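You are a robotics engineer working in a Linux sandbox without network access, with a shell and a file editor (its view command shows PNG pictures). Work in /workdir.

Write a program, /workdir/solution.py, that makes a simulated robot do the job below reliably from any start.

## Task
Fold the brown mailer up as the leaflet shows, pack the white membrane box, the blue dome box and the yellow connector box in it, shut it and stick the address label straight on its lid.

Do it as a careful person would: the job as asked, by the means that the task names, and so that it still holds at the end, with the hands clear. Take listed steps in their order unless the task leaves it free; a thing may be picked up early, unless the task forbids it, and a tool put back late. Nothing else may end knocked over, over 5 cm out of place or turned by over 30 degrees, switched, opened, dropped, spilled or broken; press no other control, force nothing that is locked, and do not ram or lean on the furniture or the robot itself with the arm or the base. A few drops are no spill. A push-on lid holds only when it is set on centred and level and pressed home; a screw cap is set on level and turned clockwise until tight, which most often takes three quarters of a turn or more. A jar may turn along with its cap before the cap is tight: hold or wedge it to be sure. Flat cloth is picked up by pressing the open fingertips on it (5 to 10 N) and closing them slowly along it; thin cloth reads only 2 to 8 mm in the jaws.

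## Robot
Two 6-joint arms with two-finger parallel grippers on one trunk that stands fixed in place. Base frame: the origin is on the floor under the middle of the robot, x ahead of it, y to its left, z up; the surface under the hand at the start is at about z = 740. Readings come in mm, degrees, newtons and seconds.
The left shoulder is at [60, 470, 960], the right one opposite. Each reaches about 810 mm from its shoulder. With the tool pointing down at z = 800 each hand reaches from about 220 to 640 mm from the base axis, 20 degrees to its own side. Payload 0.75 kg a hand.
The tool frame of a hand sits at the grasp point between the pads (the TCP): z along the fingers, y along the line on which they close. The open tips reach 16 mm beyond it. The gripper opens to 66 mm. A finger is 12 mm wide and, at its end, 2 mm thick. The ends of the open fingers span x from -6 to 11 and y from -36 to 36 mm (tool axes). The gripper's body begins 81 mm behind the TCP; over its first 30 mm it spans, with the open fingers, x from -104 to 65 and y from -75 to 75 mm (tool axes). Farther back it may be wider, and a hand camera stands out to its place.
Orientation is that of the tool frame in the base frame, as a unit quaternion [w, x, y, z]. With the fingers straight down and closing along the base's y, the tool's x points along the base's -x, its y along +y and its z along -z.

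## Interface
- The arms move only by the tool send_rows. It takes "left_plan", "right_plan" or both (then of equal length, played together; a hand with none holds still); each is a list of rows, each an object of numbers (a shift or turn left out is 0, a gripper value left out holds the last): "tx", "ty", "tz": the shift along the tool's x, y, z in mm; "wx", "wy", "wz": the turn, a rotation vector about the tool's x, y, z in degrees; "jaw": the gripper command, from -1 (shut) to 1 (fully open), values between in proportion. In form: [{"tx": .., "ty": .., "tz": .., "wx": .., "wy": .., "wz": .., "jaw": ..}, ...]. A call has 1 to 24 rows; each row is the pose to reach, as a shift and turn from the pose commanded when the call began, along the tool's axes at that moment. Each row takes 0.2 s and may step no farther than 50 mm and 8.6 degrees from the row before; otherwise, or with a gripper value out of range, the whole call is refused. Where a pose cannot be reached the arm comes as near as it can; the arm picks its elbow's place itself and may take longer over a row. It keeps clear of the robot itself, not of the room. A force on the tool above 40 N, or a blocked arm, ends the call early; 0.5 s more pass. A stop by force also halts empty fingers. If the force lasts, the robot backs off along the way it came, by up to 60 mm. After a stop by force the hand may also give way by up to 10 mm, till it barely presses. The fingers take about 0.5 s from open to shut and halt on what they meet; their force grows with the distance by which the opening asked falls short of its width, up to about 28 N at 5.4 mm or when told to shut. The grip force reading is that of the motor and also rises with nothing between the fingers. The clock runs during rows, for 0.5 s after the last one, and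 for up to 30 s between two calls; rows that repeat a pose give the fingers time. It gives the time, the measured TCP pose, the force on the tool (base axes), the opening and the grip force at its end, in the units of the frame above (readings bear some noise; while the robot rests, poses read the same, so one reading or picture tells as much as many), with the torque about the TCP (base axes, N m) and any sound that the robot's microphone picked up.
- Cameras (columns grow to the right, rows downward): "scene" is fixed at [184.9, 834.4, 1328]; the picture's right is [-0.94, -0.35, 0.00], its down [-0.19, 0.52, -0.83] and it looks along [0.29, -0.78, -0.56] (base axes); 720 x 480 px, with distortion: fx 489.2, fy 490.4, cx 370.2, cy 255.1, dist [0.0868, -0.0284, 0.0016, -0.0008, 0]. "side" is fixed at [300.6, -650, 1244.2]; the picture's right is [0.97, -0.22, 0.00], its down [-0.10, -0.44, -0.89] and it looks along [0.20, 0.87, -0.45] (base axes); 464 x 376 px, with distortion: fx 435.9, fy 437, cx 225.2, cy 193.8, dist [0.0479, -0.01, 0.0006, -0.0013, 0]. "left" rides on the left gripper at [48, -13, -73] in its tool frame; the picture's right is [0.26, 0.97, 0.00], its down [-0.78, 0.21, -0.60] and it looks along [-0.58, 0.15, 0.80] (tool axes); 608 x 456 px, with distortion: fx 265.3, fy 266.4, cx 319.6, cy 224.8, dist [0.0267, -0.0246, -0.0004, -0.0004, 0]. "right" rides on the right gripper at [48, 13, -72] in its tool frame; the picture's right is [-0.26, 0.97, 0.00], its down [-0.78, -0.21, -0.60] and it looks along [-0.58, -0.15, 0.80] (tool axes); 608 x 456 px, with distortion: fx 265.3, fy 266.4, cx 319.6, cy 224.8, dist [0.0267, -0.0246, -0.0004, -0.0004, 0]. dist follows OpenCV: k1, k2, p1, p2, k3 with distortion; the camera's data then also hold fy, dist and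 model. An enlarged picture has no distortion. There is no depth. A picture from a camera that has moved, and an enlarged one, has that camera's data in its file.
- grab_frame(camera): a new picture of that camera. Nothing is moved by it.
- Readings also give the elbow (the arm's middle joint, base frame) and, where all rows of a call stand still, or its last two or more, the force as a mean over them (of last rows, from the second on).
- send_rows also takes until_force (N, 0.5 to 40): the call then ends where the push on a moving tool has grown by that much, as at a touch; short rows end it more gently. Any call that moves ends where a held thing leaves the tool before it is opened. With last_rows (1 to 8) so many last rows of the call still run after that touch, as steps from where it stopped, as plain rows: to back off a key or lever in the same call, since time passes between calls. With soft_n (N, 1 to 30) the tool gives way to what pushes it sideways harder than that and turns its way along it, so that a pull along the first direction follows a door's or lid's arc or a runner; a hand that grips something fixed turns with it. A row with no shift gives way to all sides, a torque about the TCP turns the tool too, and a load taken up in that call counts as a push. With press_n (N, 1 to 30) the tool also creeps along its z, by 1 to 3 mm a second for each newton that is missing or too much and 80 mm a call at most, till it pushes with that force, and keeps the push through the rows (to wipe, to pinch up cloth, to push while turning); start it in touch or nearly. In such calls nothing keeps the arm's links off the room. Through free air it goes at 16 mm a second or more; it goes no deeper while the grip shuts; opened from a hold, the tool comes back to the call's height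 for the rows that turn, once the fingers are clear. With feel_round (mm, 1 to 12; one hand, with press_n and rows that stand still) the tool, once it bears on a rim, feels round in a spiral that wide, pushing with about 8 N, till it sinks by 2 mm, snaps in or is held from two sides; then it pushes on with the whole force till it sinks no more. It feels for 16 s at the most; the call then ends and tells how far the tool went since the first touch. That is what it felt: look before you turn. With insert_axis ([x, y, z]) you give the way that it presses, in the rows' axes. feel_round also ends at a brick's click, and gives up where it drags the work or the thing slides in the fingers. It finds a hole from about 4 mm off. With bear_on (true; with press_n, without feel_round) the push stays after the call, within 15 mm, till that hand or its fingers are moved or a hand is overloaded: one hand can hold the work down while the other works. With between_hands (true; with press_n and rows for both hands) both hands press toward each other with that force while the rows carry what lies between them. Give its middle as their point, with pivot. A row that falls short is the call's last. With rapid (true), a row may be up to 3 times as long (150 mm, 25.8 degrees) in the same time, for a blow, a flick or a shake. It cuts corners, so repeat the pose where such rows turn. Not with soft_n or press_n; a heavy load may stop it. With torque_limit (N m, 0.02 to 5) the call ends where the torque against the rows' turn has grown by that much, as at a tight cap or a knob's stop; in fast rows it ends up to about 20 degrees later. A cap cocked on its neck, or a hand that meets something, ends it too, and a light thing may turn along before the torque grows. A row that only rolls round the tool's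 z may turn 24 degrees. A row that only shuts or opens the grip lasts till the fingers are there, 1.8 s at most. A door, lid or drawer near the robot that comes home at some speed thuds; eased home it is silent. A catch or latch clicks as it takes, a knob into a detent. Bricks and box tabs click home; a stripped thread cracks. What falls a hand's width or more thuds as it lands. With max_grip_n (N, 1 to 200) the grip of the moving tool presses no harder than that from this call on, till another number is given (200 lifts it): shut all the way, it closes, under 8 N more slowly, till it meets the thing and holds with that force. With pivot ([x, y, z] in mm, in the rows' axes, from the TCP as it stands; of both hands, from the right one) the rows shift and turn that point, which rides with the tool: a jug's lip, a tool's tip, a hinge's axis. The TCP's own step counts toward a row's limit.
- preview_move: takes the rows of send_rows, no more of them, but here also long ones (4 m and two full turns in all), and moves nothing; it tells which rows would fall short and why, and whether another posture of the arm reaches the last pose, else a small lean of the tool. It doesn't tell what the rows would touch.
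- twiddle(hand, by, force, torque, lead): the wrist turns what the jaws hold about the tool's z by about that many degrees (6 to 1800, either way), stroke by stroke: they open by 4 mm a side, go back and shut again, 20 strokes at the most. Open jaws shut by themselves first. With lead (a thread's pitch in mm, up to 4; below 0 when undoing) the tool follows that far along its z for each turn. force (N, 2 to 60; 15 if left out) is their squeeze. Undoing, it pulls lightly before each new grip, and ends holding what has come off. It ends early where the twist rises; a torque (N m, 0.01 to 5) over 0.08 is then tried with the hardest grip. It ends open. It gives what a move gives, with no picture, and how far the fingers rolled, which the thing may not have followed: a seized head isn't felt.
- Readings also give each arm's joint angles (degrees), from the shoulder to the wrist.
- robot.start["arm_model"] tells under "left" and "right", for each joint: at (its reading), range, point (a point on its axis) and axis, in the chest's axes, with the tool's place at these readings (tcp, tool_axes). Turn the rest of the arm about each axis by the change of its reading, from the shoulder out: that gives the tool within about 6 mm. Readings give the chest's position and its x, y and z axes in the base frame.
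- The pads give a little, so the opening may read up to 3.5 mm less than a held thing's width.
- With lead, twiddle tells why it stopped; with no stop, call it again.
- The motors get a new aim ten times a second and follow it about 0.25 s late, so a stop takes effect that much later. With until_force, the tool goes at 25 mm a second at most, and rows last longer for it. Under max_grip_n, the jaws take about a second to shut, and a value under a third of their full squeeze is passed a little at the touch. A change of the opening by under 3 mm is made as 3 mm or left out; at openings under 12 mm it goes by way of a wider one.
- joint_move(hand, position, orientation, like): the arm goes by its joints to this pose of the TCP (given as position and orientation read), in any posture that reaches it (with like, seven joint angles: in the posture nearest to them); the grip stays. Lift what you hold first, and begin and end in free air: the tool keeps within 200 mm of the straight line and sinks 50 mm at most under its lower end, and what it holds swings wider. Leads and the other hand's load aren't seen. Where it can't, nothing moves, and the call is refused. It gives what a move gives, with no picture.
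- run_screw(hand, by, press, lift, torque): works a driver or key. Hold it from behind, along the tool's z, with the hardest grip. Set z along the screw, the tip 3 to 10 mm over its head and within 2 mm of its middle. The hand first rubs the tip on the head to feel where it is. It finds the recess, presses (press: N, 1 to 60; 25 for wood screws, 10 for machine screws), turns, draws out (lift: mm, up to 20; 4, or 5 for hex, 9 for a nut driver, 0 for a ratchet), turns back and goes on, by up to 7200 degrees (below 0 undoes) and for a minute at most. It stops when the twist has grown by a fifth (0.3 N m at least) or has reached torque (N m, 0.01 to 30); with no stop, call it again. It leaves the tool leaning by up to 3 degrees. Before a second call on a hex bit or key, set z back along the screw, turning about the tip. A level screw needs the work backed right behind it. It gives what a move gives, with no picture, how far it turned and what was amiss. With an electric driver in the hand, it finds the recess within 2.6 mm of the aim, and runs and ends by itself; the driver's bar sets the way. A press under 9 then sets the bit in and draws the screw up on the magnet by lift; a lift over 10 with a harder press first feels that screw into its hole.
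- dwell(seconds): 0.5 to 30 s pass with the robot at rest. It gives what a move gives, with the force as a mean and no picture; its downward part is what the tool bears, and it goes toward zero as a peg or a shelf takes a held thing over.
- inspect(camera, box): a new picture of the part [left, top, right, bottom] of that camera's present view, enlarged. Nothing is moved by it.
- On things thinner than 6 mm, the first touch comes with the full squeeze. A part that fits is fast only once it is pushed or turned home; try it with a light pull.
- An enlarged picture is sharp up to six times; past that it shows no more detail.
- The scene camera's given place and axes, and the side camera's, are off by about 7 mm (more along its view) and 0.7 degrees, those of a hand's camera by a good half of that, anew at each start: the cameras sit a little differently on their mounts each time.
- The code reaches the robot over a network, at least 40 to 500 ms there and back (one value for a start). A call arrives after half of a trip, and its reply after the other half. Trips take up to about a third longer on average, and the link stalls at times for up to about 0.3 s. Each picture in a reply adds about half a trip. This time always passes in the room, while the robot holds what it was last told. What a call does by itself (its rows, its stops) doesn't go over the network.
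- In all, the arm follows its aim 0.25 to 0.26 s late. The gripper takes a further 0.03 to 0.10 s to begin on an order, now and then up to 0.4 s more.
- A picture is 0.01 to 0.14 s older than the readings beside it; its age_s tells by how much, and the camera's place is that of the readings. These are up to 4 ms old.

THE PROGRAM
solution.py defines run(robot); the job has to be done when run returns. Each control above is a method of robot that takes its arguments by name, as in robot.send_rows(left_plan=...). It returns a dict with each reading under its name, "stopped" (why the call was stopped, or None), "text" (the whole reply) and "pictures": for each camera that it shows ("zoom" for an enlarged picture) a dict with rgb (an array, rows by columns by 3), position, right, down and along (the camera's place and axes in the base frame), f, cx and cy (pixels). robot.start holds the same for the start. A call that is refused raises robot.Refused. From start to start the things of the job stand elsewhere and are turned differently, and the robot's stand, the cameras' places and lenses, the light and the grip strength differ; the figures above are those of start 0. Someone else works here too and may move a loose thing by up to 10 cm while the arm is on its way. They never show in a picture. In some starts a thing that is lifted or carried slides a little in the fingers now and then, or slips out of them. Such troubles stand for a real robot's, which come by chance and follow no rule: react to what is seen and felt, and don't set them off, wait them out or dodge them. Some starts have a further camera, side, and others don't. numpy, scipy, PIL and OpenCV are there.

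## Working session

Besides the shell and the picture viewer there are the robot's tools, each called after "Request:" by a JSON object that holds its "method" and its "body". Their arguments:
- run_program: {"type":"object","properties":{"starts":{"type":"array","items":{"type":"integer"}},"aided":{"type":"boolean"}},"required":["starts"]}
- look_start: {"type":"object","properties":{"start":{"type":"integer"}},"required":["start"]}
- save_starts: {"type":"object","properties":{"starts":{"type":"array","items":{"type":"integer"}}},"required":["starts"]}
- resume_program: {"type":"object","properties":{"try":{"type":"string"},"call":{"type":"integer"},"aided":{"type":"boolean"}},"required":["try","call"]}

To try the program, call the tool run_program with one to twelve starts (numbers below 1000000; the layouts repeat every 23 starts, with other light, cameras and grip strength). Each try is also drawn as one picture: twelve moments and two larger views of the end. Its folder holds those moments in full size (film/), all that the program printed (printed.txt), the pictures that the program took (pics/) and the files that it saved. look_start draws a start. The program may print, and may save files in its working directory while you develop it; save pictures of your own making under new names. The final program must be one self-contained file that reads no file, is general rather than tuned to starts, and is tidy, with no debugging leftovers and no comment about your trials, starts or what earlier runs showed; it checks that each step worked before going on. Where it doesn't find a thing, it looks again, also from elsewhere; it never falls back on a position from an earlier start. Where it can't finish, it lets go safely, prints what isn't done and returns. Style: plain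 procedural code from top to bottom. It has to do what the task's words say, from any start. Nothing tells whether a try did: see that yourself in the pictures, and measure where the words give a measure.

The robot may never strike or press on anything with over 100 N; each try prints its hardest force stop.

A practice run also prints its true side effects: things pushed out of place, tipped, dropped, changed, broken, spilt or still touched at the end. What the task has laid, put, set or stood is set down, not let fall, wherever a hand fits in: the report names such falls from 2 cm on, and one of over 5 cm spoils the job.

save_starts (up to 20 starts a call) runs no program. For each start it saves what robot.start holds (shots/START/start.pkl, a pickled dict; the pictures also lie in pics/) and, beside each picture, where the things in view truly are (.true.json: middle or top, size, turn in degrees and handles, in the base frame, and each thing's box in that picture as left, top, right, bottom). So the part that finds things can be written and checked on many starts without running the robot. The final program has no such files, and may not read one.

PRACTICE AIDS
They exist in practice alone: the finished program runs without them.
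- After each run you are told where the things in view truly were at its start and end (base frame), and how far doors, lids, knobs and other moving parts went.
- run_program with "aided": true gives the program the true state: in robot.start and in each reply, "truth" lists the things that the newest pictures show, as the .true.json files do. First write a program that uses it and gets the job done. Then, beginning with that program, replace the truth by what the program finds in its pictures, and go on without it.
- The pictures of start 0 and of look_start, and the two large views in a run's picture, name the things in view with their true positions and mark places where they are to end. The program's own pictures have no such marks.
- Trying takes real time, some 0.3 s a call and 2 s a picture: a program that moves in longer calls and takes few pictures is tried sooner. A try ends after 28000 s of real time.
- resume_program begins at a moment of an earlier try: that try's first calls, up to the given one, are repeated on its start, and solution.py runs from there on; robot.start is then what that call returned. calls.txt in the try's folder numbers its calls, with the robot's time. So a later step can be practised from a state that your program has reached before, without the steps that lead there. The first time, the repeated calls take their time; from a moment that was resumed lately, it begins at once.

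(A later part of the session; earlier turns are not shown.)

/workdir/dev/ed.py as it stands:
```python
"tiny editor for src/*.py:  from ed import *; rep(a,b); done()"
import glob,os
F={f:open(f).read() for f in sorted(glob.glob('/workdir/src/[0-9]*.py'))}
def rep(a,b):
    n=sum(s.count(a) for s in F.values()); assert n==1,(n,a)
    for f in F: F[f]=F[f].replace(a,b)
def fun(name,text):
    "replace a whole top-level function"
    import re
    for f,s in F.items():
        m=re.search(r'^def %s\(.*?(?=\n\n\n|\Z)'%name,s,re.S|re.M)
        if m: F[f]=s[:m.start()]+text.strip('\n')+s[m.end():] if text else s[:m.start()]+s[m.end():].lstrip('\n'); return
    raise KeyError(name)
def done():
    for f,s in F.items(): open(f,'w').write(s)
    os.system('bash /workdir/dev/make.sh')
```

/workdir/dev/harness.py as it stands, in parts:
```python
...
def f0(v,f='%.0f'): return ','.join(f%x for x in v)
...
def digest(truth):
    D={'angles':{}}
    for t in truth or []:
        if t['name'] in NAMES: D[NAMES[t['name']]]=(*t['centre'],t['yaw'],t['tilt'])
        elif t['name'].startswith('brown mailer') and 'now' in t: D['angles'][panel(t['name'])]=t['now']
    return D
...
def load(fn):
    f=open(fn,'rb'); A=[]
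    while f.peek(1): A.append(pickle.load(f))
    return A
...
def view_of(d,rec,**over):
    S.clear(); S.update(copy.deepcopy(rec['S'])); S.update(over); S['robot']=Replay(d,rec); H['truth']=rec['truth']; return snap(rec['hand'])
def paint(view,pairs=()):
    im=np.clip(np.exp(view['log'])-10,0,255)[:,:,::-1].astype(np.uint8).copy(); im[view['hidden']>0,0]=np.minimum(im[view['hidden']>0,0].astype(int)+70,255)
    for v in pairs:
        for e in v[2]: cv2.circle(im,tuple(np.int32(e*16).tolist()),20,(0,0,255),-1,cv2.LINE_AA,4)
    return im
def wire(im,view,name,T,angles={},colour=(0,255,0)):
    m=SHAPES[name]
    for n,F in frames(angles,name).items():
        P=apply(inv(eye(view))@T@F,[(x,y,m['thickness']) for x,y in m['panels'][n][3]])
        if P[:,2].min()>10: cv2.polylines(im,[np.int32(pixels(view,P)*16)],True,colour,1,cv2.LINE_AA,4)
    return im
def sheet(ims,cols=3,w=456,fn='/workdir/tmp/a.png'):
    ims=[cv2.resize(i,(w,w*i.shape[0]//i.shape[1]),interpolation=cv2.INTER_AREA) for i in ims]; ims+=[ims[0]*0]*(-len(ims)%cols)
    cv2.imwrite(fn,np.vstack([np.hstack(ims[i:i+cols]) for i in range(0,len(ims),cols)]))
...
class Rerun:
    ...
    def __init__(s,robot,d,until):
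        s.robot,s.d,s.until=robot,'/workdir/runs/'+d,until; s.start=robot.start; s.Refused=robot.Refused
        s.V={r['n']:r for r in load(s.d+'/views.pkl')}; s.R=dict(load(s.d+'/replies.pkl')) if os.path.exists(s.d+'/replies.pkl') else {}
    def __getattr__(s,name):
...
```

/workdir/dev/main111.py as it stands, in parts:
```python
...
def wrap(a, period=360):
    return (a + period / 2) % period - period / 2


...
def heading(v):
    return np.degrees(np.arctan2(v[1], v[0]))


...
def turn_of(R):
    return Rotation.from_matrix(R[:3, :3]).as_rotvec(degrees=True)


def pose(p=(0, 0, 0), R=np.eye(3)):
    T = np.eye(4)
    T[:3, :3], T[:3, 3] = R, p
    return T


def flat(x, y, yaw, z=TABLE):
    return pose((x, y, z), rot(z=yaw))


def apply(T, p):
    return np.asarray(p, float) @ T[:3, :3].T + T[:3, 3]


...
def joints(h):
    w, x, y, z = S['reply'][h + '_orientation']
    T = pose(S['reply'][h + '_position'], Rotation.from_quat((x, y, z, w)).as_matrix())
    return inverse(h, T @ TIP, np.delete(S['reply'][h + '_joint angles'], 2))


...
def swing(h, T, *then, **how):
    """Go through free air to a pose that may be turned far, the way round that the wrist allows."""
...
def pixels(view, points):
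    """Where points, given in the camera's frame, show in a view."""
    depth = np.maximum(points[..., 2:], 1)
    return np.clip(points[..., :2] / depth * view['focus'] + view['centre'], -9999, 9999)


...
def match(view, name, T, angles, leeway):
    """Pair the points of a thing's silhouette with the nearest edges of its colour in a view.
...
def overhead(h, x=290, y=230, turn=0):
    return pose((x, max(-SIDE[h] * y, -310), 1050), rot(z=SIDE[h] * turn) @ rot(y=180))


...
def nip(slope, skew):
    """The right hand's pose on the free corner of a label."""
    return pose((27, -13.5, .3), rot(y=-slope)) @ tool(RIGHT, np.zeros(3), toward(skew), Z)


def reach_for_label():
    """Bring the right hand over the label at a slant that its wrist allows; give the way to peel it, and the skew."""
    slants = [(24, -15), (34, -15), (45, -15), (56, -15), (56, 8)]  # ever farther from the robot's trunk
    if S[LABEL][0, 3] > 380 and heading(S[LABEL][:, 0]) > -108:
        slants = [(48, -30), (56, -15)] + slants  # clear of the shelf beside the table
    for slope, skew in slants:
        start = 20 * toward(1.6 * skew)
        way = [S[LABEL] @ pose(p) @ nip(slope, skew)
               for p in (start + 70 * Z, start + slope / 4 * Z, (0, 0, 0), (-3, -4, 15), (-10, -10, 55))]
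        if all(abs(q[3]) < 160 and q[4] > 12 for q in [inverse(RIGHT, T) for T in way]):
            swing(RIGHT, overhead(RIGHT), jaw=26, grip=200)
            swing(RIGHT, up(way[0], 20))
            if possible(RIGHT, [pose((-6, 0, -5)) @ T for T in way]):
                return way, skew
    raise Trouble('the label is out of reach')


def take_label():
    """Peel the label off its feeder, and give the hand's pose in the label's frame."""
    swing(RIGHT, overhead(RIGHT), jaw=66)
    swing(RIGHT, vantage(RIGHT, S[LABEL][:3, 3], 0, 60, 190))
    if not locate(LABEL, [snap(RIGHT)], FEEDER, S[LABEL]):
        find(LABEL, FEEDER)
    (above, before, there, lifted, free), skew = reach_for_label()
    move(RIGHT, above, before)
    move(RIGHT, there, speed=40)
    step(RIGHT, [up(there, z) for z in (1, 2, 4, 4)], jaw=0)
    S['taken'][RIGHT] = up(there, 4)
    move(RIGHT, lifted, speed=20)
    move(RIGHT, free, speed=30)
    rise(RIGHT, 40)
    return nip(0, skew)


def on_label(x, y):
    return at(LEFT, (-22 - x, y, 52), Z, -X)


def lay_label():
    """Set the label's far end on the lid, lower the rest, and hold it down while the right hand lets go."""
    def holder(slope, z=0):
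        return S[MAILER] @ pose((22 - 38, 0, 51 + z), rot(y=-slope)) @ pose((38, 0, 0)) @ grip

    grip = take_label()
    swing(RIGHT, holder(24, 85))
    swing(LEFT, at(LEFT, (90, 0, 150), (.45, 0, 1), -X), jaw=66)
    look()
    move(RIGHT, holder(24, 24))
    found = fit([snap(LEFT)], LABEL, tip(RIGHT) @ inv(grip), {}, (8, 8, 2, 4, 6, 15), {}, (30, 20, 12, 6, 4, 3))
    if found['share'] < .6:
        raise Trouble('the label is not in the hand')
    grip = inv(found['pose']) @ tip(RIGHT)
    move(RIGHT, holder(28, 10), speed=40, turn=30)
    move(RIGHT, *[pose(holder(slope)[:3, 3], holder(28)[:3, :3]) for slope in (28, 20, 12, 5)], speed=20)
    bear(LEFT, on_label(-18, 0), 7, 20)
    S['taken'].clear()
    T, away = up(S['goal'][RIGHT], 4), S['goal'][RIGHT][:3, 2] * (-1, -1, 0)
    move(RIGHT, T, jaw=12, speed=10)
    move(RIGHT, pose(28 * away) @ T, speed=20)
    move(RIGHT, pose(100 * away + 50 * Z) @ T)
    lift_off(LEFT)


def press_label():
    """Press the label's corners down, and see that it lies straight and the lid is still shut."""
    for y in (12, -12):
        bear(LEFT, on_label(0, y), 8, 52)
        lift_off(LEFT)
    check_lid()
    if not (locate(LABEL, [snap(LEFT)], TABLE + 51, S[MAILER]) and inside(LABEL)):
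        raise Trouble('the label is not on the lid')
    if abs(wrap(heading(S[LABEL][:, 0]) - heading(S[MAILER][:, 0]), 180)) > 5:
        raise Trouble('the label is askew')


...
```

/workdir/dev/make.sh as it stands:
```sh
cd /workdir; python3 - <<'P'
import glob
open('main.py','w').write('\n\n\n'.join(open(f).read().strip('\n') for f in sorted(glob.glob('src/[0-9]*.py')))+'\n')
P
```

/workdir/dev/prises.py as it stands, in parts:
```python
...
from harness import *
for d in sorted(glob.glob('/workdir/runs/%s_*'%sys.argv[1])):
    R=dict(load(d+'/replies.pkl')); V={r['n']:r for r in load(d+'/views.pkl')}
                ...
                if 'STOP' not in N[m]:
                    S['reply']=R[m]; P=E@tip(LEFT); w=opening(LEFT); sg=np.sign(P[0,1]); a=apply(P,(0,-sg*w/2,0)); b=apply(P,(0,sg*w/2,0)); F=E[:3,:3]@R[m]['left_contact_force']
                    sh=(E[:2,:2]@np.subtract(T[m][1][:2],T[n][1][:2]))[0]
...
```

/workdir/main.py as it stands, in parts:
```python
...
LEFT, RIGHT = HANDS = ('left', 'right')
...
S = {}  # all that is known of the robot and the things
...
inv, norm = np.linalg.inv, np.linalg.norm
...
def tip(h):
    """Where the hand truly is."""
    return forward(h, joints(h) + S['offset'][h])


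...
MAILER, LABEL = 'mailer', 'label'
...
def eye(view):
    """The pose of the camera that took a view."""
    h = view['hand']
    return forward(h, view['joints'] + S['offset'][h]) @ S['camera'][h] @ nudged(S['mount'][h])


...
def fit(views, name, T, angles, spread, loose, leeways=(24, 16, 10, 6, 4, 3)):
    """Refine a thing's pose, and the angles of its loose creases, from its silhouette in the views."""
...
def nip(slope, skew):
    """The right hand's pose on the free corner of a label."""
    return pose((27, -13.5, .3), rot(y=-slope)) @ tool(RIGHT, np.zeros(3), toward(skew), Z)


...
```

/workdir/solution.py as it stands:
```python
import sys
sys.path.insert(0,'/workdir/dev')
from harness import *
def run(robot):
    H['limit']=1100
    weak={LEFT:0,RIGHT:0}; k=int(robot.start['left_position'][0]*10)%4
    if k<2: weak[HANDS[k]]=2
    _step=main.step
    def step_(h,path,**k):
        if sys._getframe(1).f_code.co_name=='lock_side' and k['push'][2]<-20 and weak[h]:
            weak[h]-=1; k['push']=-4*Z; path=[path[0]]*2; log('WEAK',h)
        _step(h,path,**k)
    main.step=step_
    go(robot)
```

View /workdir/runs/111_start30/film.png

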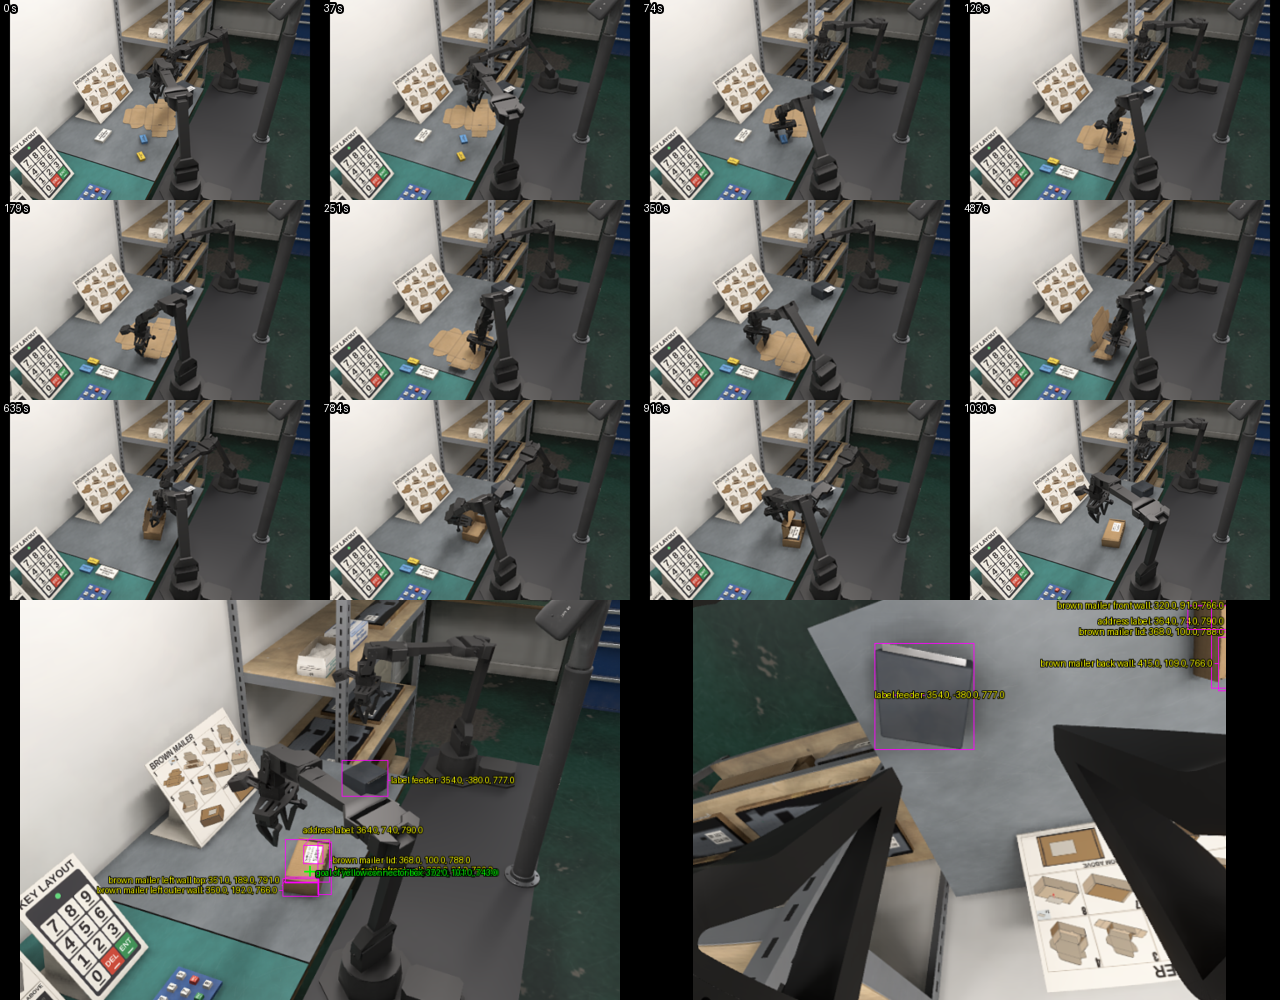

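```bash
cd /workdir && awk '/== shut the lid/,0' runs/111_start36/full.txt | cut -c1-190 | head -60; for d in runs/111_*; do grep -H "force" $d/out.txt | cut -c10-100; done
```

```text
== shut the lid #641 807s cpu 28
#642 808 tuck_in:1491>send:228 l-150,2,230 e-0,2,-0 w66/0 
#643 809 clamp:1322>send:228 r99,-35,125 e-1,-2,0 w36/0 
#645 clamp:1323 LOOK 0.98/325 was -2.8,1.5,-0.5 is -1.5,0.2,-0.3 rbe=89+16 ri=96-6 rt=83+9 rw=92-5
#646 811 clamp:1325>send:228 r90,-27,37 e-0,1,1 w36/0 
#647 813 stay:777>send:228 r91,-26,36 e1,2,0 w9/20 364,112,742,-89,0 ri=98
#648 814 stay:777>send:228 r91,-26,35 e1,2,-1 w9/21 F2,2,15 363,112,741,-89,0
#649 814 stay:777>send:228 r91,-26,37 e1,2,1 w9/21 363,112,742,-89,0
#650 816 bring:1342>send:228 r89,-28,36 e-1,0,-0 w9/21 358,104,742,-79,0
#651 816 stay:777>send:228 r89,-29,35 e-1,-1,-1 w9/21 F1,2,14 357,103,742,-79,0
#653 tuck_in:1494 LOOK 0.98/269 was 1.3,-0.9,0.3 is -0.1,1.4,0.1 rbe=89+16 ri=98-8 ro=90+7 rt=83+9
#654 818 tuck_in:1496>send:228 l-35,130,166 e1,2,1 w36/0 357,103,741,-79,0
#655 820 tuck_in:1498>send:228 l-36,107,152 e0,-3,-3 w36/0  lid=-32
#656 821 tuck_in:1498>send:228 l-35,98,141 e2,-1,1 w43/0  lid=-27 tuck=81
#657 822 tuck_in:1498>send:228 l-35,92,130 e1,3,5 w40/0 F-2,2,7  tuck=108
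#658 824 tuck_in:1501>send:228 l-34,69,131 e-1,3,2 w26/1 F-3,3,6  lid=-19 tuck=115
#659 825 tuck_in:1501>send:228 l-34,41,128 e-1,3,0 w27/3  lid=-5 tuck=119
#660 826 stay:777>send:228 r92,-27,36 e-1,-0,-0 w9/21 
#661 827 stay:777>send:228 r92,-26,36 e-1,1,0 w36/0 
#662 828 rise:781>send:228 r93,-26,114 e0,0,-2 w36/0 
#663 830 tuck_in:1503>send:228 r190,-38,148 e-0,2,-2 w36/0  back=91
#664 832 tuck_in:1506>send:228 l-34,3,110 e-1,2,-0 w26/5 355,102,741,-79,0 lid=25 tuck=128
#665 833 tuck_in:1506>send:228 l-33,-23,78 e0,-3,-2 w26/4  lid=59 tuck=125
#666 835 tuck_in:1506>send:228 l-32,-29,60 e1,-3,-2 w26/4 356,102,741,-79,0 lid=74 tuck=123
#667 836 tuck_in:1507>send:228 l-30,-29,62 e-1,0,-2 w34/1 362,103,741,-80,0 tuck=101
#668 838 tuck_in:1508>send:228 l-29,-32,63 e0,1,-2 w37/0  lid=77
#669 839 shut:1530>send:228 l-30,-34,50 e-0,1,-1 w37/0 362,103,741,-79,0 lid=90 tuck=90
#670 841 stay:777>send:228 l-31,-34,48 e-1,1,-3 w37/1 F2,-2,12 362,103,741,-80,0 lid=92 tuck=88
#671 844 carry_out:1678>shut:1533 361,103,741,-79,0
#672 845 lift_off:792>send:228 l-29,-34,59 e1,1,-0 w37/0 361,103,741,-80,0
#673 846 rise:781>send:228 l-29,-35,119 e1,0,-1 w37/0 
#674 848 check_lid:1517>send:228 l-221,1,93 e-1,1,3 w66/0 
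#676 check_lid:1518 LOOK 0.99/394 was -4.1,1.4,1.1 is -0.6,0.1,0.5 lbe=89+12 lfe=89+7 lo=89+4 lt=87+8 lid=~86 ri=97-7 ro=90+4 rt=82+10
== lay the label on the lid #676 848s cpu 29
#677 851 take_label:1564>send:228 r312,-135,314 e-1,-1,4 w66/0 
#678 852 take_label:1565>send:228 r319,-47,174 e-1,1,3 w66/0 
#679 take_label:1566 label ok 0.87 0.96/93 393,-204,-102 -0.5,-0.7,-0.1
#680 854 reach_for_label:1555>send:228 r313,-133,314 e1,1,4 w26/0 
#681 856 reach_for_label:1556>send:228 r338,-66,165 e-1,-1,-1 w26/0 
#682 preview every row is in reach
#683 857 take_label:1569>send:228 r337,-67,89 e-1,-2,-0 w26/0 
#684 858 take_label:1570>send:228 r324,-52,74 e-1,-1,-1 w26/0 
#685 860 take_label:1571>send:228 r325,-51,82 e0,-0,3 w0/18 
#686 862 take_label:1573>send:228 r321,-52,91 e1,1,1 w0/17 
#687 864 take_label:1574>send:228 r312,-55,132 e0,1,2 w0/17 
#688 865 rise:781>send:228 r311,-54,173 e-0,2,2 w0/17 
#689 866 lay_label:1589>send:228 r45,-17,161 e1,-3,-1 w0/17 
#690 868 lay_label:1590>send:228 l-90,-0,149 e-0,-0,-1 w66/0 
#692 lay_label:1591 LOOK 0.83/229 was -0.6,0.1,0.5 is 1.0,1.0,0.3 lbe=89+12 lfe=89+7 lt=87+9 lid=91-10 ri=97-7 rt=82+10
#693 870 lay_label:1592>send:228 r43,-15,103 e-0,-1,1 w0/17 
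#695 871 lay_label:1597>send:228 r44,-13,94 e0,0,0 w0/17 
#696 873 lay_label:1598>send:228 r52,-15,56 e1,-1,-1 w0/17 361,103,741,-78,0
#697 875 bear:786>send:228 l6,-1,61 e2,-1,1 w20/0 
#698 876 bear:787>send:228 l5,-1,52 e1,-1,0 w20/0 
#699 877 bear:788>send:228 l5,-1,52 e-0,0,-0 w20/0 
#700 878 lay_label:1602>send:228 r53,-15,57 e1,-1,-4 w12/0 361,101,741,-78,0
#701 880 lay_label:1603>send:228 r76,-20,58 e-0,-2,-3 w12/0 361,77,741,-79,0
#702 882 lay_label:1604>send:228 r139,-31,111 e-1,0,-1 w12/0 363,29,741,-78,0
#703 883 lift_off:792>send:228 l7,-1,60 e1,0,-1 w20/0 
#704 884 rise:781>send:228 l7,-0,121 e2,1,-1 w20/0 
start25/out.txt:#215 send:228 STOP l2 force 40 N
start26/out.txt:#93 send:228 STOP l7 force 40 N
start27/out.txt:#197 send:228 STOP l13 force 40 N
start27/out.txt:#199 send:228 STOP l3 force 40 N
start27/out.txt:#200 send:228 STOP l1 force 40 N
start27/out.txt:#239 send:228 STOP l6 force 40 N
start27/out.txt:#279 send:228 STOP l3 force 40 N
start30/out.txt:#187 send:228 STOP l2 force 40 N
start32/out.txt:#223 send:228 STOP l7 force 40 N
start32/out.txt:#236 send:228 STOP l2 force 40 N
start34/out.txt:#113 send:228 STOP l13 force 40 N
start34/out.txt:#115 send:228 STOP l3 force 40 N
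start36/out.txt:#171 send:228 STOP l3 force 40 N
start36/out.txt:#172 send:228 STOP l2 force 40 N
start36/out.txt:#183 send:228 STOP l3 force 40 N
start40/out.txt:#284 send:228 STOP l2 force 40 N
start54/out.txt:#180 send:228 STOP l3 force 40 N
```

```bash
cd /workdir && cat > dev/labels.py <<'E'
import sys,glob,re
from harness import *
for d in sorted(sum([glob.glob('/workdir/runs/%s_*'%a) for a in sys.argv[1:]],[])):
    R=dict(load(d+'/replies.pkl')); L=[l for l in open(d+'/full.txt')]
    i=next((i for i,l in enumerate(L) if l.startswith('== lay the label')),None)
    if i is None: continue
    N=[l for l in L[i:] if re.match(r'#\d+ \d+ ',l)]
    j=next((j for j,l in enumerate(N) if ' bear:' in l),None)
    if j is None: continue
    ns=[int(l.split()[0][1:]) for l in N]; M=None; T={}; A={}; B=None
    for n in sorted(R):
        D=digest(R[n].get('truth')); M=D.get(MAILER,M); B=D.get(LABEL,B); T[n]=M; A[n]=B
    def rel(n):
        m=T[n]; p=inv(flat(m[0],m[1],m[3]))@[*A[n][:3],1]; return f0([*p[:3],wrap(A[n][3]-m[3]),A[n][4]])
    print(d[-11:],N[j-1].split()[3],rel(ns[j-1]),'| FL',f0(R[ns[j+2]]['left_contact_force']),*['| %s m%.0f %s F%s'%(N[k].split()[3],norm(np.subtract(T[ns[k]][:2],T[ns[j]][:2])),rel(ns[k]),f0(R[ns[k]]['right_contact_force'])) for k in (j+3,j+4)],'| m%.0f'%norm(np.subtract(T[ns[j+5]][:2],T[ns[j]][:2])),'end',rel(ns[-1]))
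E
dev/py labels.py 110 111
```

```text
110_start23 r53,-15,55 22,0,55,0,3 | FL 1,-0,4 | r50,-16,61 m0 22,1,55,0,2 F2,3,-3 | r75,-22,60 m0 23,1,50,0,3 F3,4,-2 | m0 end 23,1,50,0,3
110_start28 r46,-21,57 22,-3,56,1,3 | FL -1,1,2 | r46,-19,60 m1 22,-2,55,1,3 F1,3,-3 | r71,-26,60 m1 23,-2,50,1,3 F2,4,-2 | m1 end 24,-2,50,1,3
110_start29 r48,-19,58 19,-1,56,0,3 | FL 0,-1,2 | r47,-18,60 m1 19,-1,55,0,2 F2,2,-2 | r72,-25,60 m1 20,-1,50,0,2 F2,4,-3 | m1 end 20,-1,50,0,3
110_start35 r48,-18,56 19,-2,56,2,4 | FL 2,-1,1 | r47,-18,59 m0 20,-2,55,1,3 F2,2,-2 | r73,-25,59 m0 21,-1,50,1,3 F3,4,-3 | m0 end 20,-2,50,1,3
110_start37 r48,-19,56 21,-0,56,1,3 | FL 0,-0,4 | r46,-20,62 m1 20,-0,56,1,2 F2,4,-1 | r71,-25,61 m1 21,-0,50,1,2 F2,3,-4 | m1 end 21,-0,50,1,3
110_start44 r50,-16,55 21,-0,56,2,4 | FL -1,1,4 | r50,-14,59 m1 21,-0,54,2,3 F2,3,-3 | r74,-18,59 m1 22,-0,50,2,3 F2,4,-3 | m1 end 22,-0,50,1,3
110_start45 r47,-13,58 22,-0,56,-1,2 | FL 0,0,0 | r48,-13,58 m1 22,1,54,0,3 F3,3,-4 | r71,-20,60 m1 23,1,51,0,3 F2,3,-2 | m1 end 23,1,51,0,3
111_start24 r45,-17,57 19,-1,56,1,1 | FL 1,-1,6 | r43,-17,63 m0 19,-1,56,1,2 F1,2,-2 | r68,-28,61 m0 20,-1,50,1,3 F2,3,-2 | m0 end 20,-1,50,1,3
111_start25 r47,-13,58 24,2,57,0,2 | FL 2,-2,7 | r47,-15,62 m0 23,2,56,0,2 F1,4,1 | r67,-30,61 m0 24,2,51,0,2 F2,4,-1 | m0 end 24,2,50,0,3
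111_start26 r48,-14,56 21,-2,56,-2,2 | FL 1,-1,1 | r46,-14,62 m1 21,-2,56,-2,2 F2,4,-1 | r70,-30,60 m3 22,-3,51,-2,2 F2,4,-2 | m3 end 22,-2,50,-2,3
111_start27 r50,-18,56 22,-3,56,-1,0 | FL -2,3,4 | r50,-16,59 m0 22,-2,55,-1,1 F2,2,-3 | r73,-25,59 m0 23,-2,50,-1,1 F2,4,-3 | m0 end 23,-2,50,0,3
111_start30 r48,-23,60 21,-10,57,4,7 | FL 1,-0,3 | r48,-23,64 m1 24,-10,56,1,3 F0,2,-0 | r70,-22,63 m2 25,-9,50,1,3 F3,4,-2 | m2 end 25,-9,50,1,3
111_start32 r48,-18,56 20,-1,56,1,4 | FL 3,-1,7 | r46,-15,61 m0 19,0,55,1,3 F3,3,-3 | r70,-26,61 m0 21,-0,50,1,3 F2,3,-2 | m0 end 21,-0,50,1,3
111_start33 r49,-18,56 20,-2,56,2,3 | FL 1,0,1 | r47,-16,60 m2 20,-2,55,2,1 F2,2,-3 | r72,-24,60 m2 21,-2,51,2,2 F2,2,-3 | m2 end 21,-2,50,2,3
111_start34 r48,-18,58 20,-2,55,0,2 | FL 1,-2,4 | r47,-17,60 m0 20,-2,54,0,3 F0,1,-3 | r72,-25,61 m0 21,-1,50,0,3 F2,3,-4 | m0 end 21,-1,50,0,3
111_start36 r52,-15,56 21,-0,56,-1,2 | FL 0,0,2 | r53,-15,57 m2 21,-0,55,-2,3 F1,2,-3 | r76,-20,58 m26 21,-0,54,-1,2 F3,3,-5 | m74 end 22,-1,50,-1,2
111_start40 r50,-15,59 20,-1,57,-1,5 | FL 0,1,4 | r52,-15,59 m0 22,-1,54,-1,1 F4,3,-3 | r76,-13,58 m0 22,-1,51,-1,2 F4,4,-3 | m0 end 22,-1,50,-1,3
111_start54 r50,-15,60 21,0,57,1,6 | FL 0,-1,6 | r47,-15,65 m0 20,0,57,0,3 F2,3,-2 | r73,-28,62 m0 24,1,50,0,3 F2,3,-2 | m0 end 24,1,50,0,3
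111_start61 r45,-16,60 21,-2,59,-2,9 | FL 0,-1,3 | r45,-16,59 m1 22,-3,56,-2,5 F2,3,-2 | r69,-17,59 m1 23,-3,50,-2,2 F4,3,-3 | m1 end 23,-3,50,-2,3
```

```bash
cd /workdir && awk '/== lay the label/,0' runs/111_start30/full.txt | cut -c1-150 | head -24; cat > tmp/q.py <<'E'
from harness import *
ims=[]
for s in (30,61,36,54,40,26):
    d=f'/workdir/runs/111_start{s}'; V=[r for r in load(d+'/views.pkl') if 'lay_label' in r['where'].split('>')[-1]]
    r=V[-1]; v=view_of(d,r); sk={30:-15,61:8,36:-15,54:-30,40:8,26:-30}[s]
    sk=min((-15,8,-30),key=lambda k:abs(wrap(heading((tip(RIGHT)@inv(nip(0,k)))[:,0])-heading(S[MAILER][:,0]))))
    T0=tip(RIGHT)@inv(nip(0,sk))
    f=main.fit([v],LABEL,T0,{},(8,8,2,4,6,15),{},(30,20,12,6,4,3))
    I=inv(S[MAILER]); t=r['truth']; m=t[MAILER]; l=t[LABEL]
    print(s,sk,'share %.2f'%f['share'],'fit',(I@f['pose'])[:3,3],turn_of(I@f['pose']),'prior',(I@T0)[:3,3],'true',apply(inv(flat(m[0],m[1],m[3])),l[:3]),l[3]-m[3],l[4])
    im=wire(paint(v,f['pairs']),v,LABEL,f['pose']); c=np.int32(pixels(v,apply(inv(eye(v)),f['pose'][:3,3]))); c=np.clip(c,(100,75),(508,381)); ims.append(im[c[1]-75:c[1]+75,c[0]-100:c[0]+100])
sheet(ims,3,400)
E
dev/py /workdir/tmp/q.py
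```

```text
== lay the label on the lid #643 941s cpu 29
#644 945 take_label:1564>send:228 r312,-133,312 e-0,2,2 w66/0 
#645 946 take_label:1565>send:228 r449,-177,170 e0,-0,-0 w66/0 
#646 take_label:1566 label ok 0.85 0.96/93 295,-356,-114 -1.4,-0.0,0.1
#647 949 reach_for_label:1555>send:228 r312,-131,309 e-0,4,-1 w26/0 
#648 950 reach_for_label:1556>send:228 r461,-195,166 e-2,1,0 w26/0 
#649 preview right hand would fall short: row 1, 2, 3, 4, 5 (row 1: the arm would meet the robot's body; short by 23.0 mm and 1.0 degrees; no clear po
#650 953 reach_for_label:1555>send:228 r310,-131,313 e-3,4,3 w26/0 
#651 955 reach_for_label:1556>send:228 r460,-193,166 e-2,2,1 w26/0 
#652 preview right hand would fall short: row 1, 2, 3, 4 (row 1: the arm would meet the robot's body; short by 7.0 mm and 0.0 degrees; another posture
#653 957 reach_for_label:1555>send:228 r307,-136,310 e-5,-1,0 w26/0 
#654 959 reach_for_label:1556>send:228 r461,-194,169 e-2,2,3 w26/0 
#655 preview right hand would fall short: row 2, 3, 4 (row 2: the arm would meet the robot's body; short by 42.0 mm and 0.0 degrees; another posture o
#656 961 reach_for_label:1555>send:228 r309,-135,309 e-3,-0,-1 w26/0 
#657 963 reach_for_label:1556>send:228 r462,-192,169 e-0,3,3 w26/0 
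#658 preview right hand would fall short: row 2 (row 2: the arm would meet the robot's body; short by 4.0 mm and 0.0 degrees; another posture of the a
#659 965 reach_for_label:1555>send:228 r311,-135,309 e-1,0,-1 w26/0 
#660 967 reach_for_label:1556>send:228 r469,-186,168 e-2,-0,3 w26/0 
#661 preview every row is in reach
#662 968 take_label:1569>send:228 r469,-188,90 e-2,-2,1 w26/0 
#663 970 take_label:1570>send:228 r451,-181,74 e-1,-2,-1 w26/0 
#664 972 take_label:1571>send:228 r450,-175,86 e-2,4,7 w0/28 F-4,-1,9 
#665 974 take_label:1573>send:228 r446,-183,92 e-1,-3,1 w0/29 
#666 976 take_label:1574>send:228 r438,-179,133 e-0,2,3 w0/28 
30 8 share 0.97 fit [15.4  3.5 90.3] [ 10.8 -26.1   0.8] prior [16.6 -3.9 89.8] true [16.1 -1.1 89.0] -3.0 34
61 8 share 0.99 fit [22.2  0.3 89.9] [  2.7 -26.0   1.8] prior [19.4 -0.8 89.2] true [22.2 -1.3 90.0] 0.0 28
36 -15 share 0.99 fit [18.3  1.4 89.5] [  2.3 -27.1  -4.4] prior [18.9 -1.3 91.4] true [17.8  3.0 90.0] -6.0 30
54 -30 share 0.99 fit [19.8 -2.3 85.4] [ -3.1 -27.6  -1.0] prior [19.0 -2.4 90.2] true [19.1 -1.3 87.0] 0.0 30
40 8 share 0.99 fit [15.4  0.4 89.3] [  1.9 -25.6   1.1] prior [17.9 -0.2 90.6] true [15.3  0.3 89.0] 0.0 29
26 -30 share 0.99 fit [20.9 -0.3 86.3] [  1.9 -27.4  -0.1] prior [19.3 -0.1 88.1] true [21.4 -0.1 86.0] -2.0 30
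```

View /workdir/tmp/a.png

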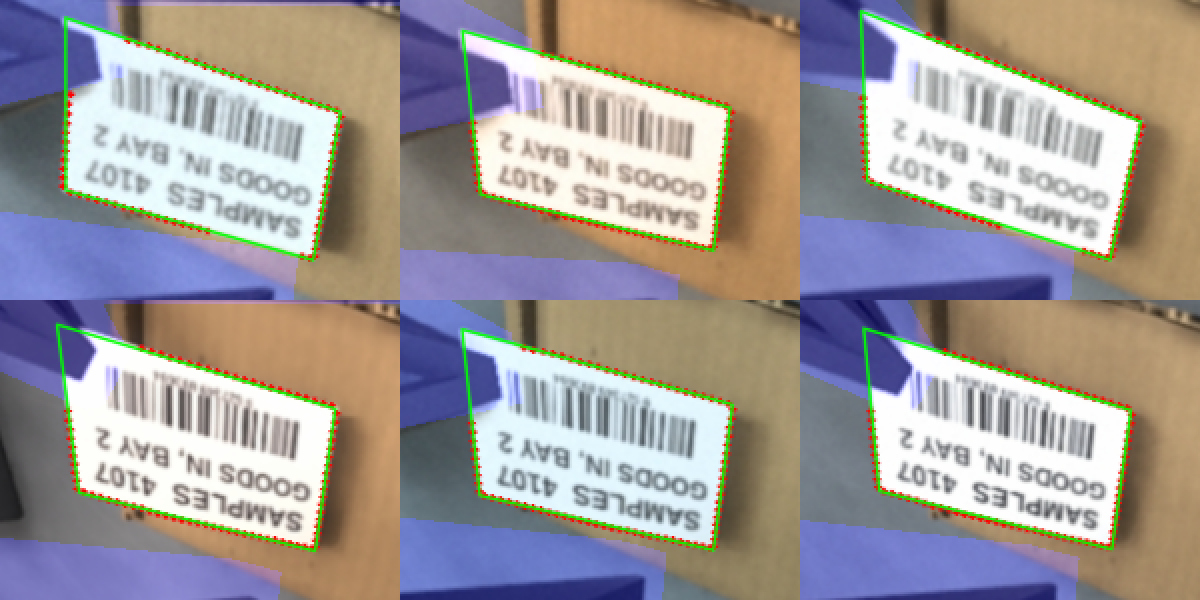

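```bash
cd /workdir && cat > tmp/q.py <<'E'
from harness import *
import glob
for d in sorted(glob.glob('/workdir/runs/111_*')):
    R=dict(load(d+'/replies.pkl')); V=[r for r in load(d+'/views.pkl') if 'lay_label' in r['where'].split('>')[-1]]
    S.clear(); S.update(V[-1]['S']); I=inv(S[LABEL])
    ns=[int(l.split()[0][1:]) for l in open(d+'/full.txt') if re.match(r'#\d+ \d+ take_label',l)][-5:]
    o=[]
    for n in ns[1:4]:
        S['reply']=R[n]; l=digest(R[n]['truth']).get(LABEL)
        o.append(f0((I@tip(RIGHT))[:3,3])+' F'+f0(I[:3,:3]@R[n]['right_contact_force'])+' L'+(f0([*apply(I,l[:3]),l[4]]) if l else ''))
    print(d[-2:],f0(joints(RIGHT)),*o,sep=' | ')
E
dev/py /workdir/tmp/q.py
```

```text
24 | 2,22,122,97,32,-71 | 27,-14,-1 F1,-3,2 L2,-3,0,0 | 24,-12,10 F0,-2,1 L-1,-3,9,0 | 25,-19,14 F-0,3,-2 L1,-9,11,11
25 | -2,16,135,96,41,-81 | 27,-13,0 F0,-3,1 L2,-1,0,0 | 24,-12,11 F0,-1,2 L-2,-1,10,0 | 24,-19,15 F0,2,-2 L-2,-11,10,19
26 | 17,19,128,135,21,-90 | 27,-15,-1 F1,-3,1 L5,3,0,0 | 25,-11,9 F0,-1,1 L2,1,9,8 | 25,-18,13 F-1,3,-4 L4,-3,11,8
27 | -5,22,155,99,66,-92 | 28,-14,-0 F1,-1,2 L-2,6,0,0 | 26,-17,5 F-1,1,0 L-3,5,5,0 | 24,-19,16 F1,2,-3 L-5,2,11,15
30 | -7,-5,153,55,44,-28 | 27,-16,-0 F0,1,2 L-1,2,0,0 | 23,-11,11 F3,-3,9 L-8,-3,8,18 | 25,-20,17 F-1,3,-3 L-5,-9,10,23
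32 | -30,23,146,88,67,-85 | 29,-13,-0 F-0,-2,2 L-2,-1,0,0 | 27,-16,4 F-1,1,0 L-3,-1,6,0 | 24,-19,16 F0,1,-3 L-6,-4,12,16
33 | -12,22,157,112,65,-98 | 27,-14,-0 F-1,-1,3 L-4,2,0,0 | 26,-13,7 F2,1,3 L-5,2,5,0 | 24,-19,16 F0,2,-3 L-7,-3,10,13
34 | 24,30,115,156,22,-84 | 28,-13,-1 F3,-1,2 L-2,4,0,0 | 26,-14,6 F-1,1,-2 L-4,-3,4,19 | 25,-16,13 F-2,1,-2 L-3,-1,9,10
36 | 32,8,136,88,12,-34 | 26,-14,-1 F1,-1,1 L-2,-4,0,0 | 27,-14,8 F2,-2,2 L-6,-14,3,31 | 24,-16,16 F-0,1,-2 L-6,-5,13,15
40 | 15,12,129,62,31,1 | 27,-12,5 F-1,0,-2 L1,-0,7,0 | 22,-12,12 F-3,2,5 L-3,-1,11,0 | 25,-17,16 F1,1,-3 L0,-6,12,6
54 | 14,20,127,87,42,-72 | 28,-14,-0 F1,-3,1 L-4,-0,0,0 | 26,-11,9 F-0,1,-2 L-9,-6,7,18 | 25,-18,15 F0,3,-3 L-9,-12,6,33
61 | 26,-3,151,79,25,-18 | 28,-13,-1 F2,-1,1 L0,-1,0,0 | 21,-12,10 F-1,1,-1 L-4,0,11,0 | 23,-15,16 F1,1,-1 L-2,-3,14,14
```

```bash
cd /workdir && cat > tmp/e2.py <<'E'
from ed import *
rep("pose((27, -13.5, .3), rot(y=-slope))","pose((29.5 - slope / 10, -13.5, .3), rot(y=-slope))")
rep("(56, -15), (56, 8)]  # ever","(56, -15), (56, 8), (60, 20)]  # ever")
rep("""    for slope, skew in slants:
""","""    swing(RIGHT, overhead(RIGHT), jaw=28, grip=200)
    for slope, skew in slants:
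""")
rep("""            swing(RIGHT, overhead(RIGHT), jaw=26, grip=200)
""","")
rep("    return nip(0, skew)","    return pose(-2.5 * X) @ nip(0, skew)")
rep("on_label(-18, 0), 7, 20)","on_label(-18, 0), 14, 20)")
rep("on_label(0, y), 8, 52)","on_label(0, y), 13, 52)")
rep("pose(28 * away) @ T, speed=20","pose(28 * away + 3 * Z) @ T, speed=20")
done()
E
dev/py /workdir/tmp/e2.py
for d in runs/11[01]_*; do echo -n "${d#runs/} "; grep -E "STOP|heard|slid|slip" $d/full.txt | sed -E 's/^#[0-9]+ [0-9]+ ([a-z_]+):.*(STOP [lr][0-9]* ([a-z]+)|heard: ([a-z ,]+)).*/\1-\3\4/' | sort | uniq -c | tr -s ' \n' ' '; echo; done | cut -c1-230
```

```text
110_start23  1 #51 61 slide:798>send:221 l-263,274,17 e-0,0,1 w0/21 F3,-3,10 1 #69 81 slide:798>send:221 l-70,-53,2 e-2,5,-1 w0/21 F6,0,14 357,147,741,-74,0 2 lock_side-click 1 lock_side-held 
110_start28  1 #79 100 slide:798>send:221 l-107,156,1 e-3,-5,-2 w0/20 F-0,-5,11 357,110,742,-35,0 2 lock_side-click 1 lock_side-held 2 seize-force 3 tuck_in-held 
110_start29  1 #79 93 slide:798>send:221 l310,-34,2 e-0,3,-1 w0/22 F3,-6,11 418,152,742,131,0 1 #88 101 slide:798>send:221 l98,37,2 e-1,3,-1 w0/24 F-0,-3,12 409,171,741,131,0 2 lock_side-click 1 lock_side-held 1 prise-force 2 stay
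110_start31  1 #51 54 slide:798>send:221 l-137,-126,15 e-3,-1,-1 w0/26 1 #546 683 slide:798>send:221 l-352,253,16 e2,0,0 w0/25 F-0,0,9 1 #87 98 slide:798>send:221 l-81,-72,2 e3,-2,-1 w0/24 F1,-5,11 345,153,741,-113,0 2 lock_side-c
110_start35  1 #69 102 slide:798>send:221 l-187,159,17 e2,2,1 w0/19 F6,-2,10 1 #87 130 slide:798>send:221 l-186,-51,3 e5,-0,-0 w0/17 F3,-6,12 354,117,741,-88,0 1 #96 142 slide:798>send:221 l-80,-22,3 e4,-2,-0 w0/19 F2,-7,13 346,14
110_start37  1 #79 94 slide:798>send:221 l-180,-69,2 e3,-2,-1 w0/25 F2,-6,13 355,120,741,-99,0 1 #88 102 slide:798>send:221 l-74,-35,2 e5,-2,-1 w0/25 F0,-6,12 348,148,741,-99,0 2 lock_side-click 4 lock_side-force 3 lock_side-held 
110_start39  1 #148 184 slide:798>send:221 l60,28,1 e-1,5,-2 w0/26 F-5,-2,11 412,144,742,99,0 1 #187 230 slide:798>send:221 l65,27,1 e0,4,-2 w0/25 F-6,-1,13 414,145,742,98,0 1 #237 290 slide:798>send:221 l76,34,0 e0,4,-3 w0/26 F-4
110_start41  1 #104 137 slide:798>send:221 l-73,-59,3 e5,2,0 w0/25 F2,-9,14 348,155,741,-110,0 1 #60 74 slide:798>send:221 l-376,45,18 e1,-0,2 w0/26 F1,-1,9 1 #77 98 slide:798>send:221 l-243,42,17 e1,4,1 w0/24 F5,-3,10 1 #95 124 s
110_start42  1 #69 99 slide:798>send:221 l-267,282,17 e1,1,1 w0/19 F4,-1,9 1 #87 125 slide:798>send:221 l-234,34,3 e2,-2,-0 w0/18 F-0,-7,12 330,118,742,-88,0 1 #96 136 slide:798>send:221 l-77,-4,3 e4,-5,-0 w0/20 F-2,-6,13 334,140,
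110_start43  1 #69 77 slide:798>send:221 l274,62,-0 e-2,7,-16 w0/25 1 #79 87 slide:798>send:221 l334,67,16 e1,-3,0 w0/24 F5,-0,9 1 #97 108 slide:798>send:221 l103,213,3 e-4,-1,-0 w0/26 F2,-6,13 418,114,742,56,0 1 lock_side-click 2
110_start44  1 #69 87 slide:798>send:221 l295,165,16 e-1,0,0 w0/16 F1,-0,9 1 #87 110 slide:798>send:221 l72,239,2 e-6,-3,-1 w0/16 F0,-6,15 399,96,742,31,0 1 #96 120 slide:798>send:221 l-7,122,2 e-6,-2,-1 w0/15 F-2,-6,14 400,116,74
110_start45  1 #69 87 slide:798>send:221 l-220,94,15 e-2,-0,-1 w0/16 F-1,-2,7 1 #87 110 slide:798>send:221 l-140,-111,2 e3,-0,-1 w0/15 F1,-5,13 362,125,742,-103,0 1 #96 120 slide:798>send:221 l-67,-47,2 e4,-1,-1 w0/16 F4,-6,12 347
111_start24  1 #69 76 slide:807>send:228 l-228,100,15 e2,1,-1 w0/26 F5,-4,9 1 #87 99 slide:807>send:228 l-270,-68,2 e3,-0,-1 w0/26 F1,-5,12 333,116,742,-107,0 1 #96 109 slide:807>send:228 l-75,-30,2 e5,-2,-1 w0/22 F-1,-5,11 339,15
111_start25  1 #572 788 slide:807>send:228 l-356,244,20 e1,4,4 w0/21 F6,-0,12 1 #79 99 slide:807>send:228 l-307,48,4 e5,-4,1 w0/21 F-1,-7,16 326,122,741,-95,0 1 #88 110 slide:807>send:228 l-74,-4,4 e4,-5,1 w0/20 F-2,-5,14 340,147,
111_start26  1 #70 72 slide:807>send:228 l-159,-6,1 e5,-4,-2 w0/20 F-2,-5,12 342,126,741,-103,0 1 #79 80 slide:807>send:228 l-65,-25,2 e3,-5,-1 w0/20 F-1,-6,11 346,152,741,-104,0 2 lock_side-click 1 lock_side-held 1 prise-force 
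111_start27  1 #280 356 slide:807>send:228 l-47,26,2 e-1,-10,-1 w0/0 F-9,2,17 r356,45,274 e0,0,-2 w66/0 347,211,741,-88,0 1 #69 77 slide:807>send:228 l-163,279,15 e-1,0,-1 w0/17 F2,1,9 1 #87 101 slide:807>send:228 l-198,42,2 e2,-4
111_start30  1 #69 92 slide:807>send:228 l-252,258,15 e1,2,-1 w0/24 F7,-2,9 1 #87 119 slide:807>send:228 l-297,43,2 e4,-2,-1 w0/26 F1,-6,14 337,109,742,-79,0 1 #96 131 slide:807>send:228 l-88,7,2 e4,-5,-1 w0/26 F-1,-6,12 341,136,7
111_start32  1 #69 90 slide:807>send:228 l341,20,16 e1,-0,-0 w0/26 F1,-3,9 449,-20,742,67,0 1 #87 115 slide:807>send:228 l170,191,3 e-3,-0,-0 w0/25 F1,-6,14 418,110,742,66,0 1 #96 124 slide:807>send:228 l45,121,2 e-6,4,-1 w0/26 F-
111_start33  1 #69 85 slide:807>send:228 l-274,-15,16 e-0,2,-0 w0/16 F2,-3,10 1 #87 109 slide:807>send:228 l-165,-186,2 e5,1,-1 w0/16 F2,-7,13 353,143,742,-126,0 1 #96 119 slide:807>send:228 l-32,-56,2 e5,-1,-1 w0/17 F-0,-6,12 346
111_start34  1 #88 98 slide:807>send:228 l-209,27,2 e2,-2,-1 w0/14 F3,-5,14 351,118,741,-64,0 2 lock_side-click 3 lock_side-held 2 seize-force 
111_start36  1 #173 208 slide:807>send:228 l5,-33,2 e-14,2,-1 w1/2 F-2,7,12 r377,67,280 e-0,0,1 w66/0 352,218,741,-98,0 1 #184 218 slide:807>send:228 l-29,-22,3 e-14,5,-0 w0/2 F3,5,13 r352,64,277 e0,0,-2 w66/0 351,211,741,-97,0 1 
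111_start40  1 #104 139 slide:807>send:228 l-174,72,17 e-1,-2,1 w0/19 F0,-4,8 1 #122 166 slide:807>send:228 l40,125,3 e-1,-2,-0 w0/18 F6,-5,14 419,134,742,69,0 1 #81 108 slide:807>send:228 l-160,75,1 e14,1,-15 w0/19 2 lock_side-cl
111_start54  1 #51 50 slide:807>send:228 l-137,-123,15 e-4,1,-1 w0/25 1 #87 93 slide:807>send:228 l-82,-70,2 e5,-0,-1 w0/25 F1,-5,11 345,154,741,-114,0 2 lock_side-click 1 lock_side-held 1 prise-force 1 prise-held 
111_start61  1 #69 74 slide:807>send:228 l70,282,16 e-2,0,-0 w0/19 F-1,-2,10 1 #87 95 slide:807>send:228 l-130,122,2 e2,-2,-1 w0/19 F4,-6,11 376,109,742,-19,0 1 bear-click 1 lock_side-click 1 lock_side-held 
```

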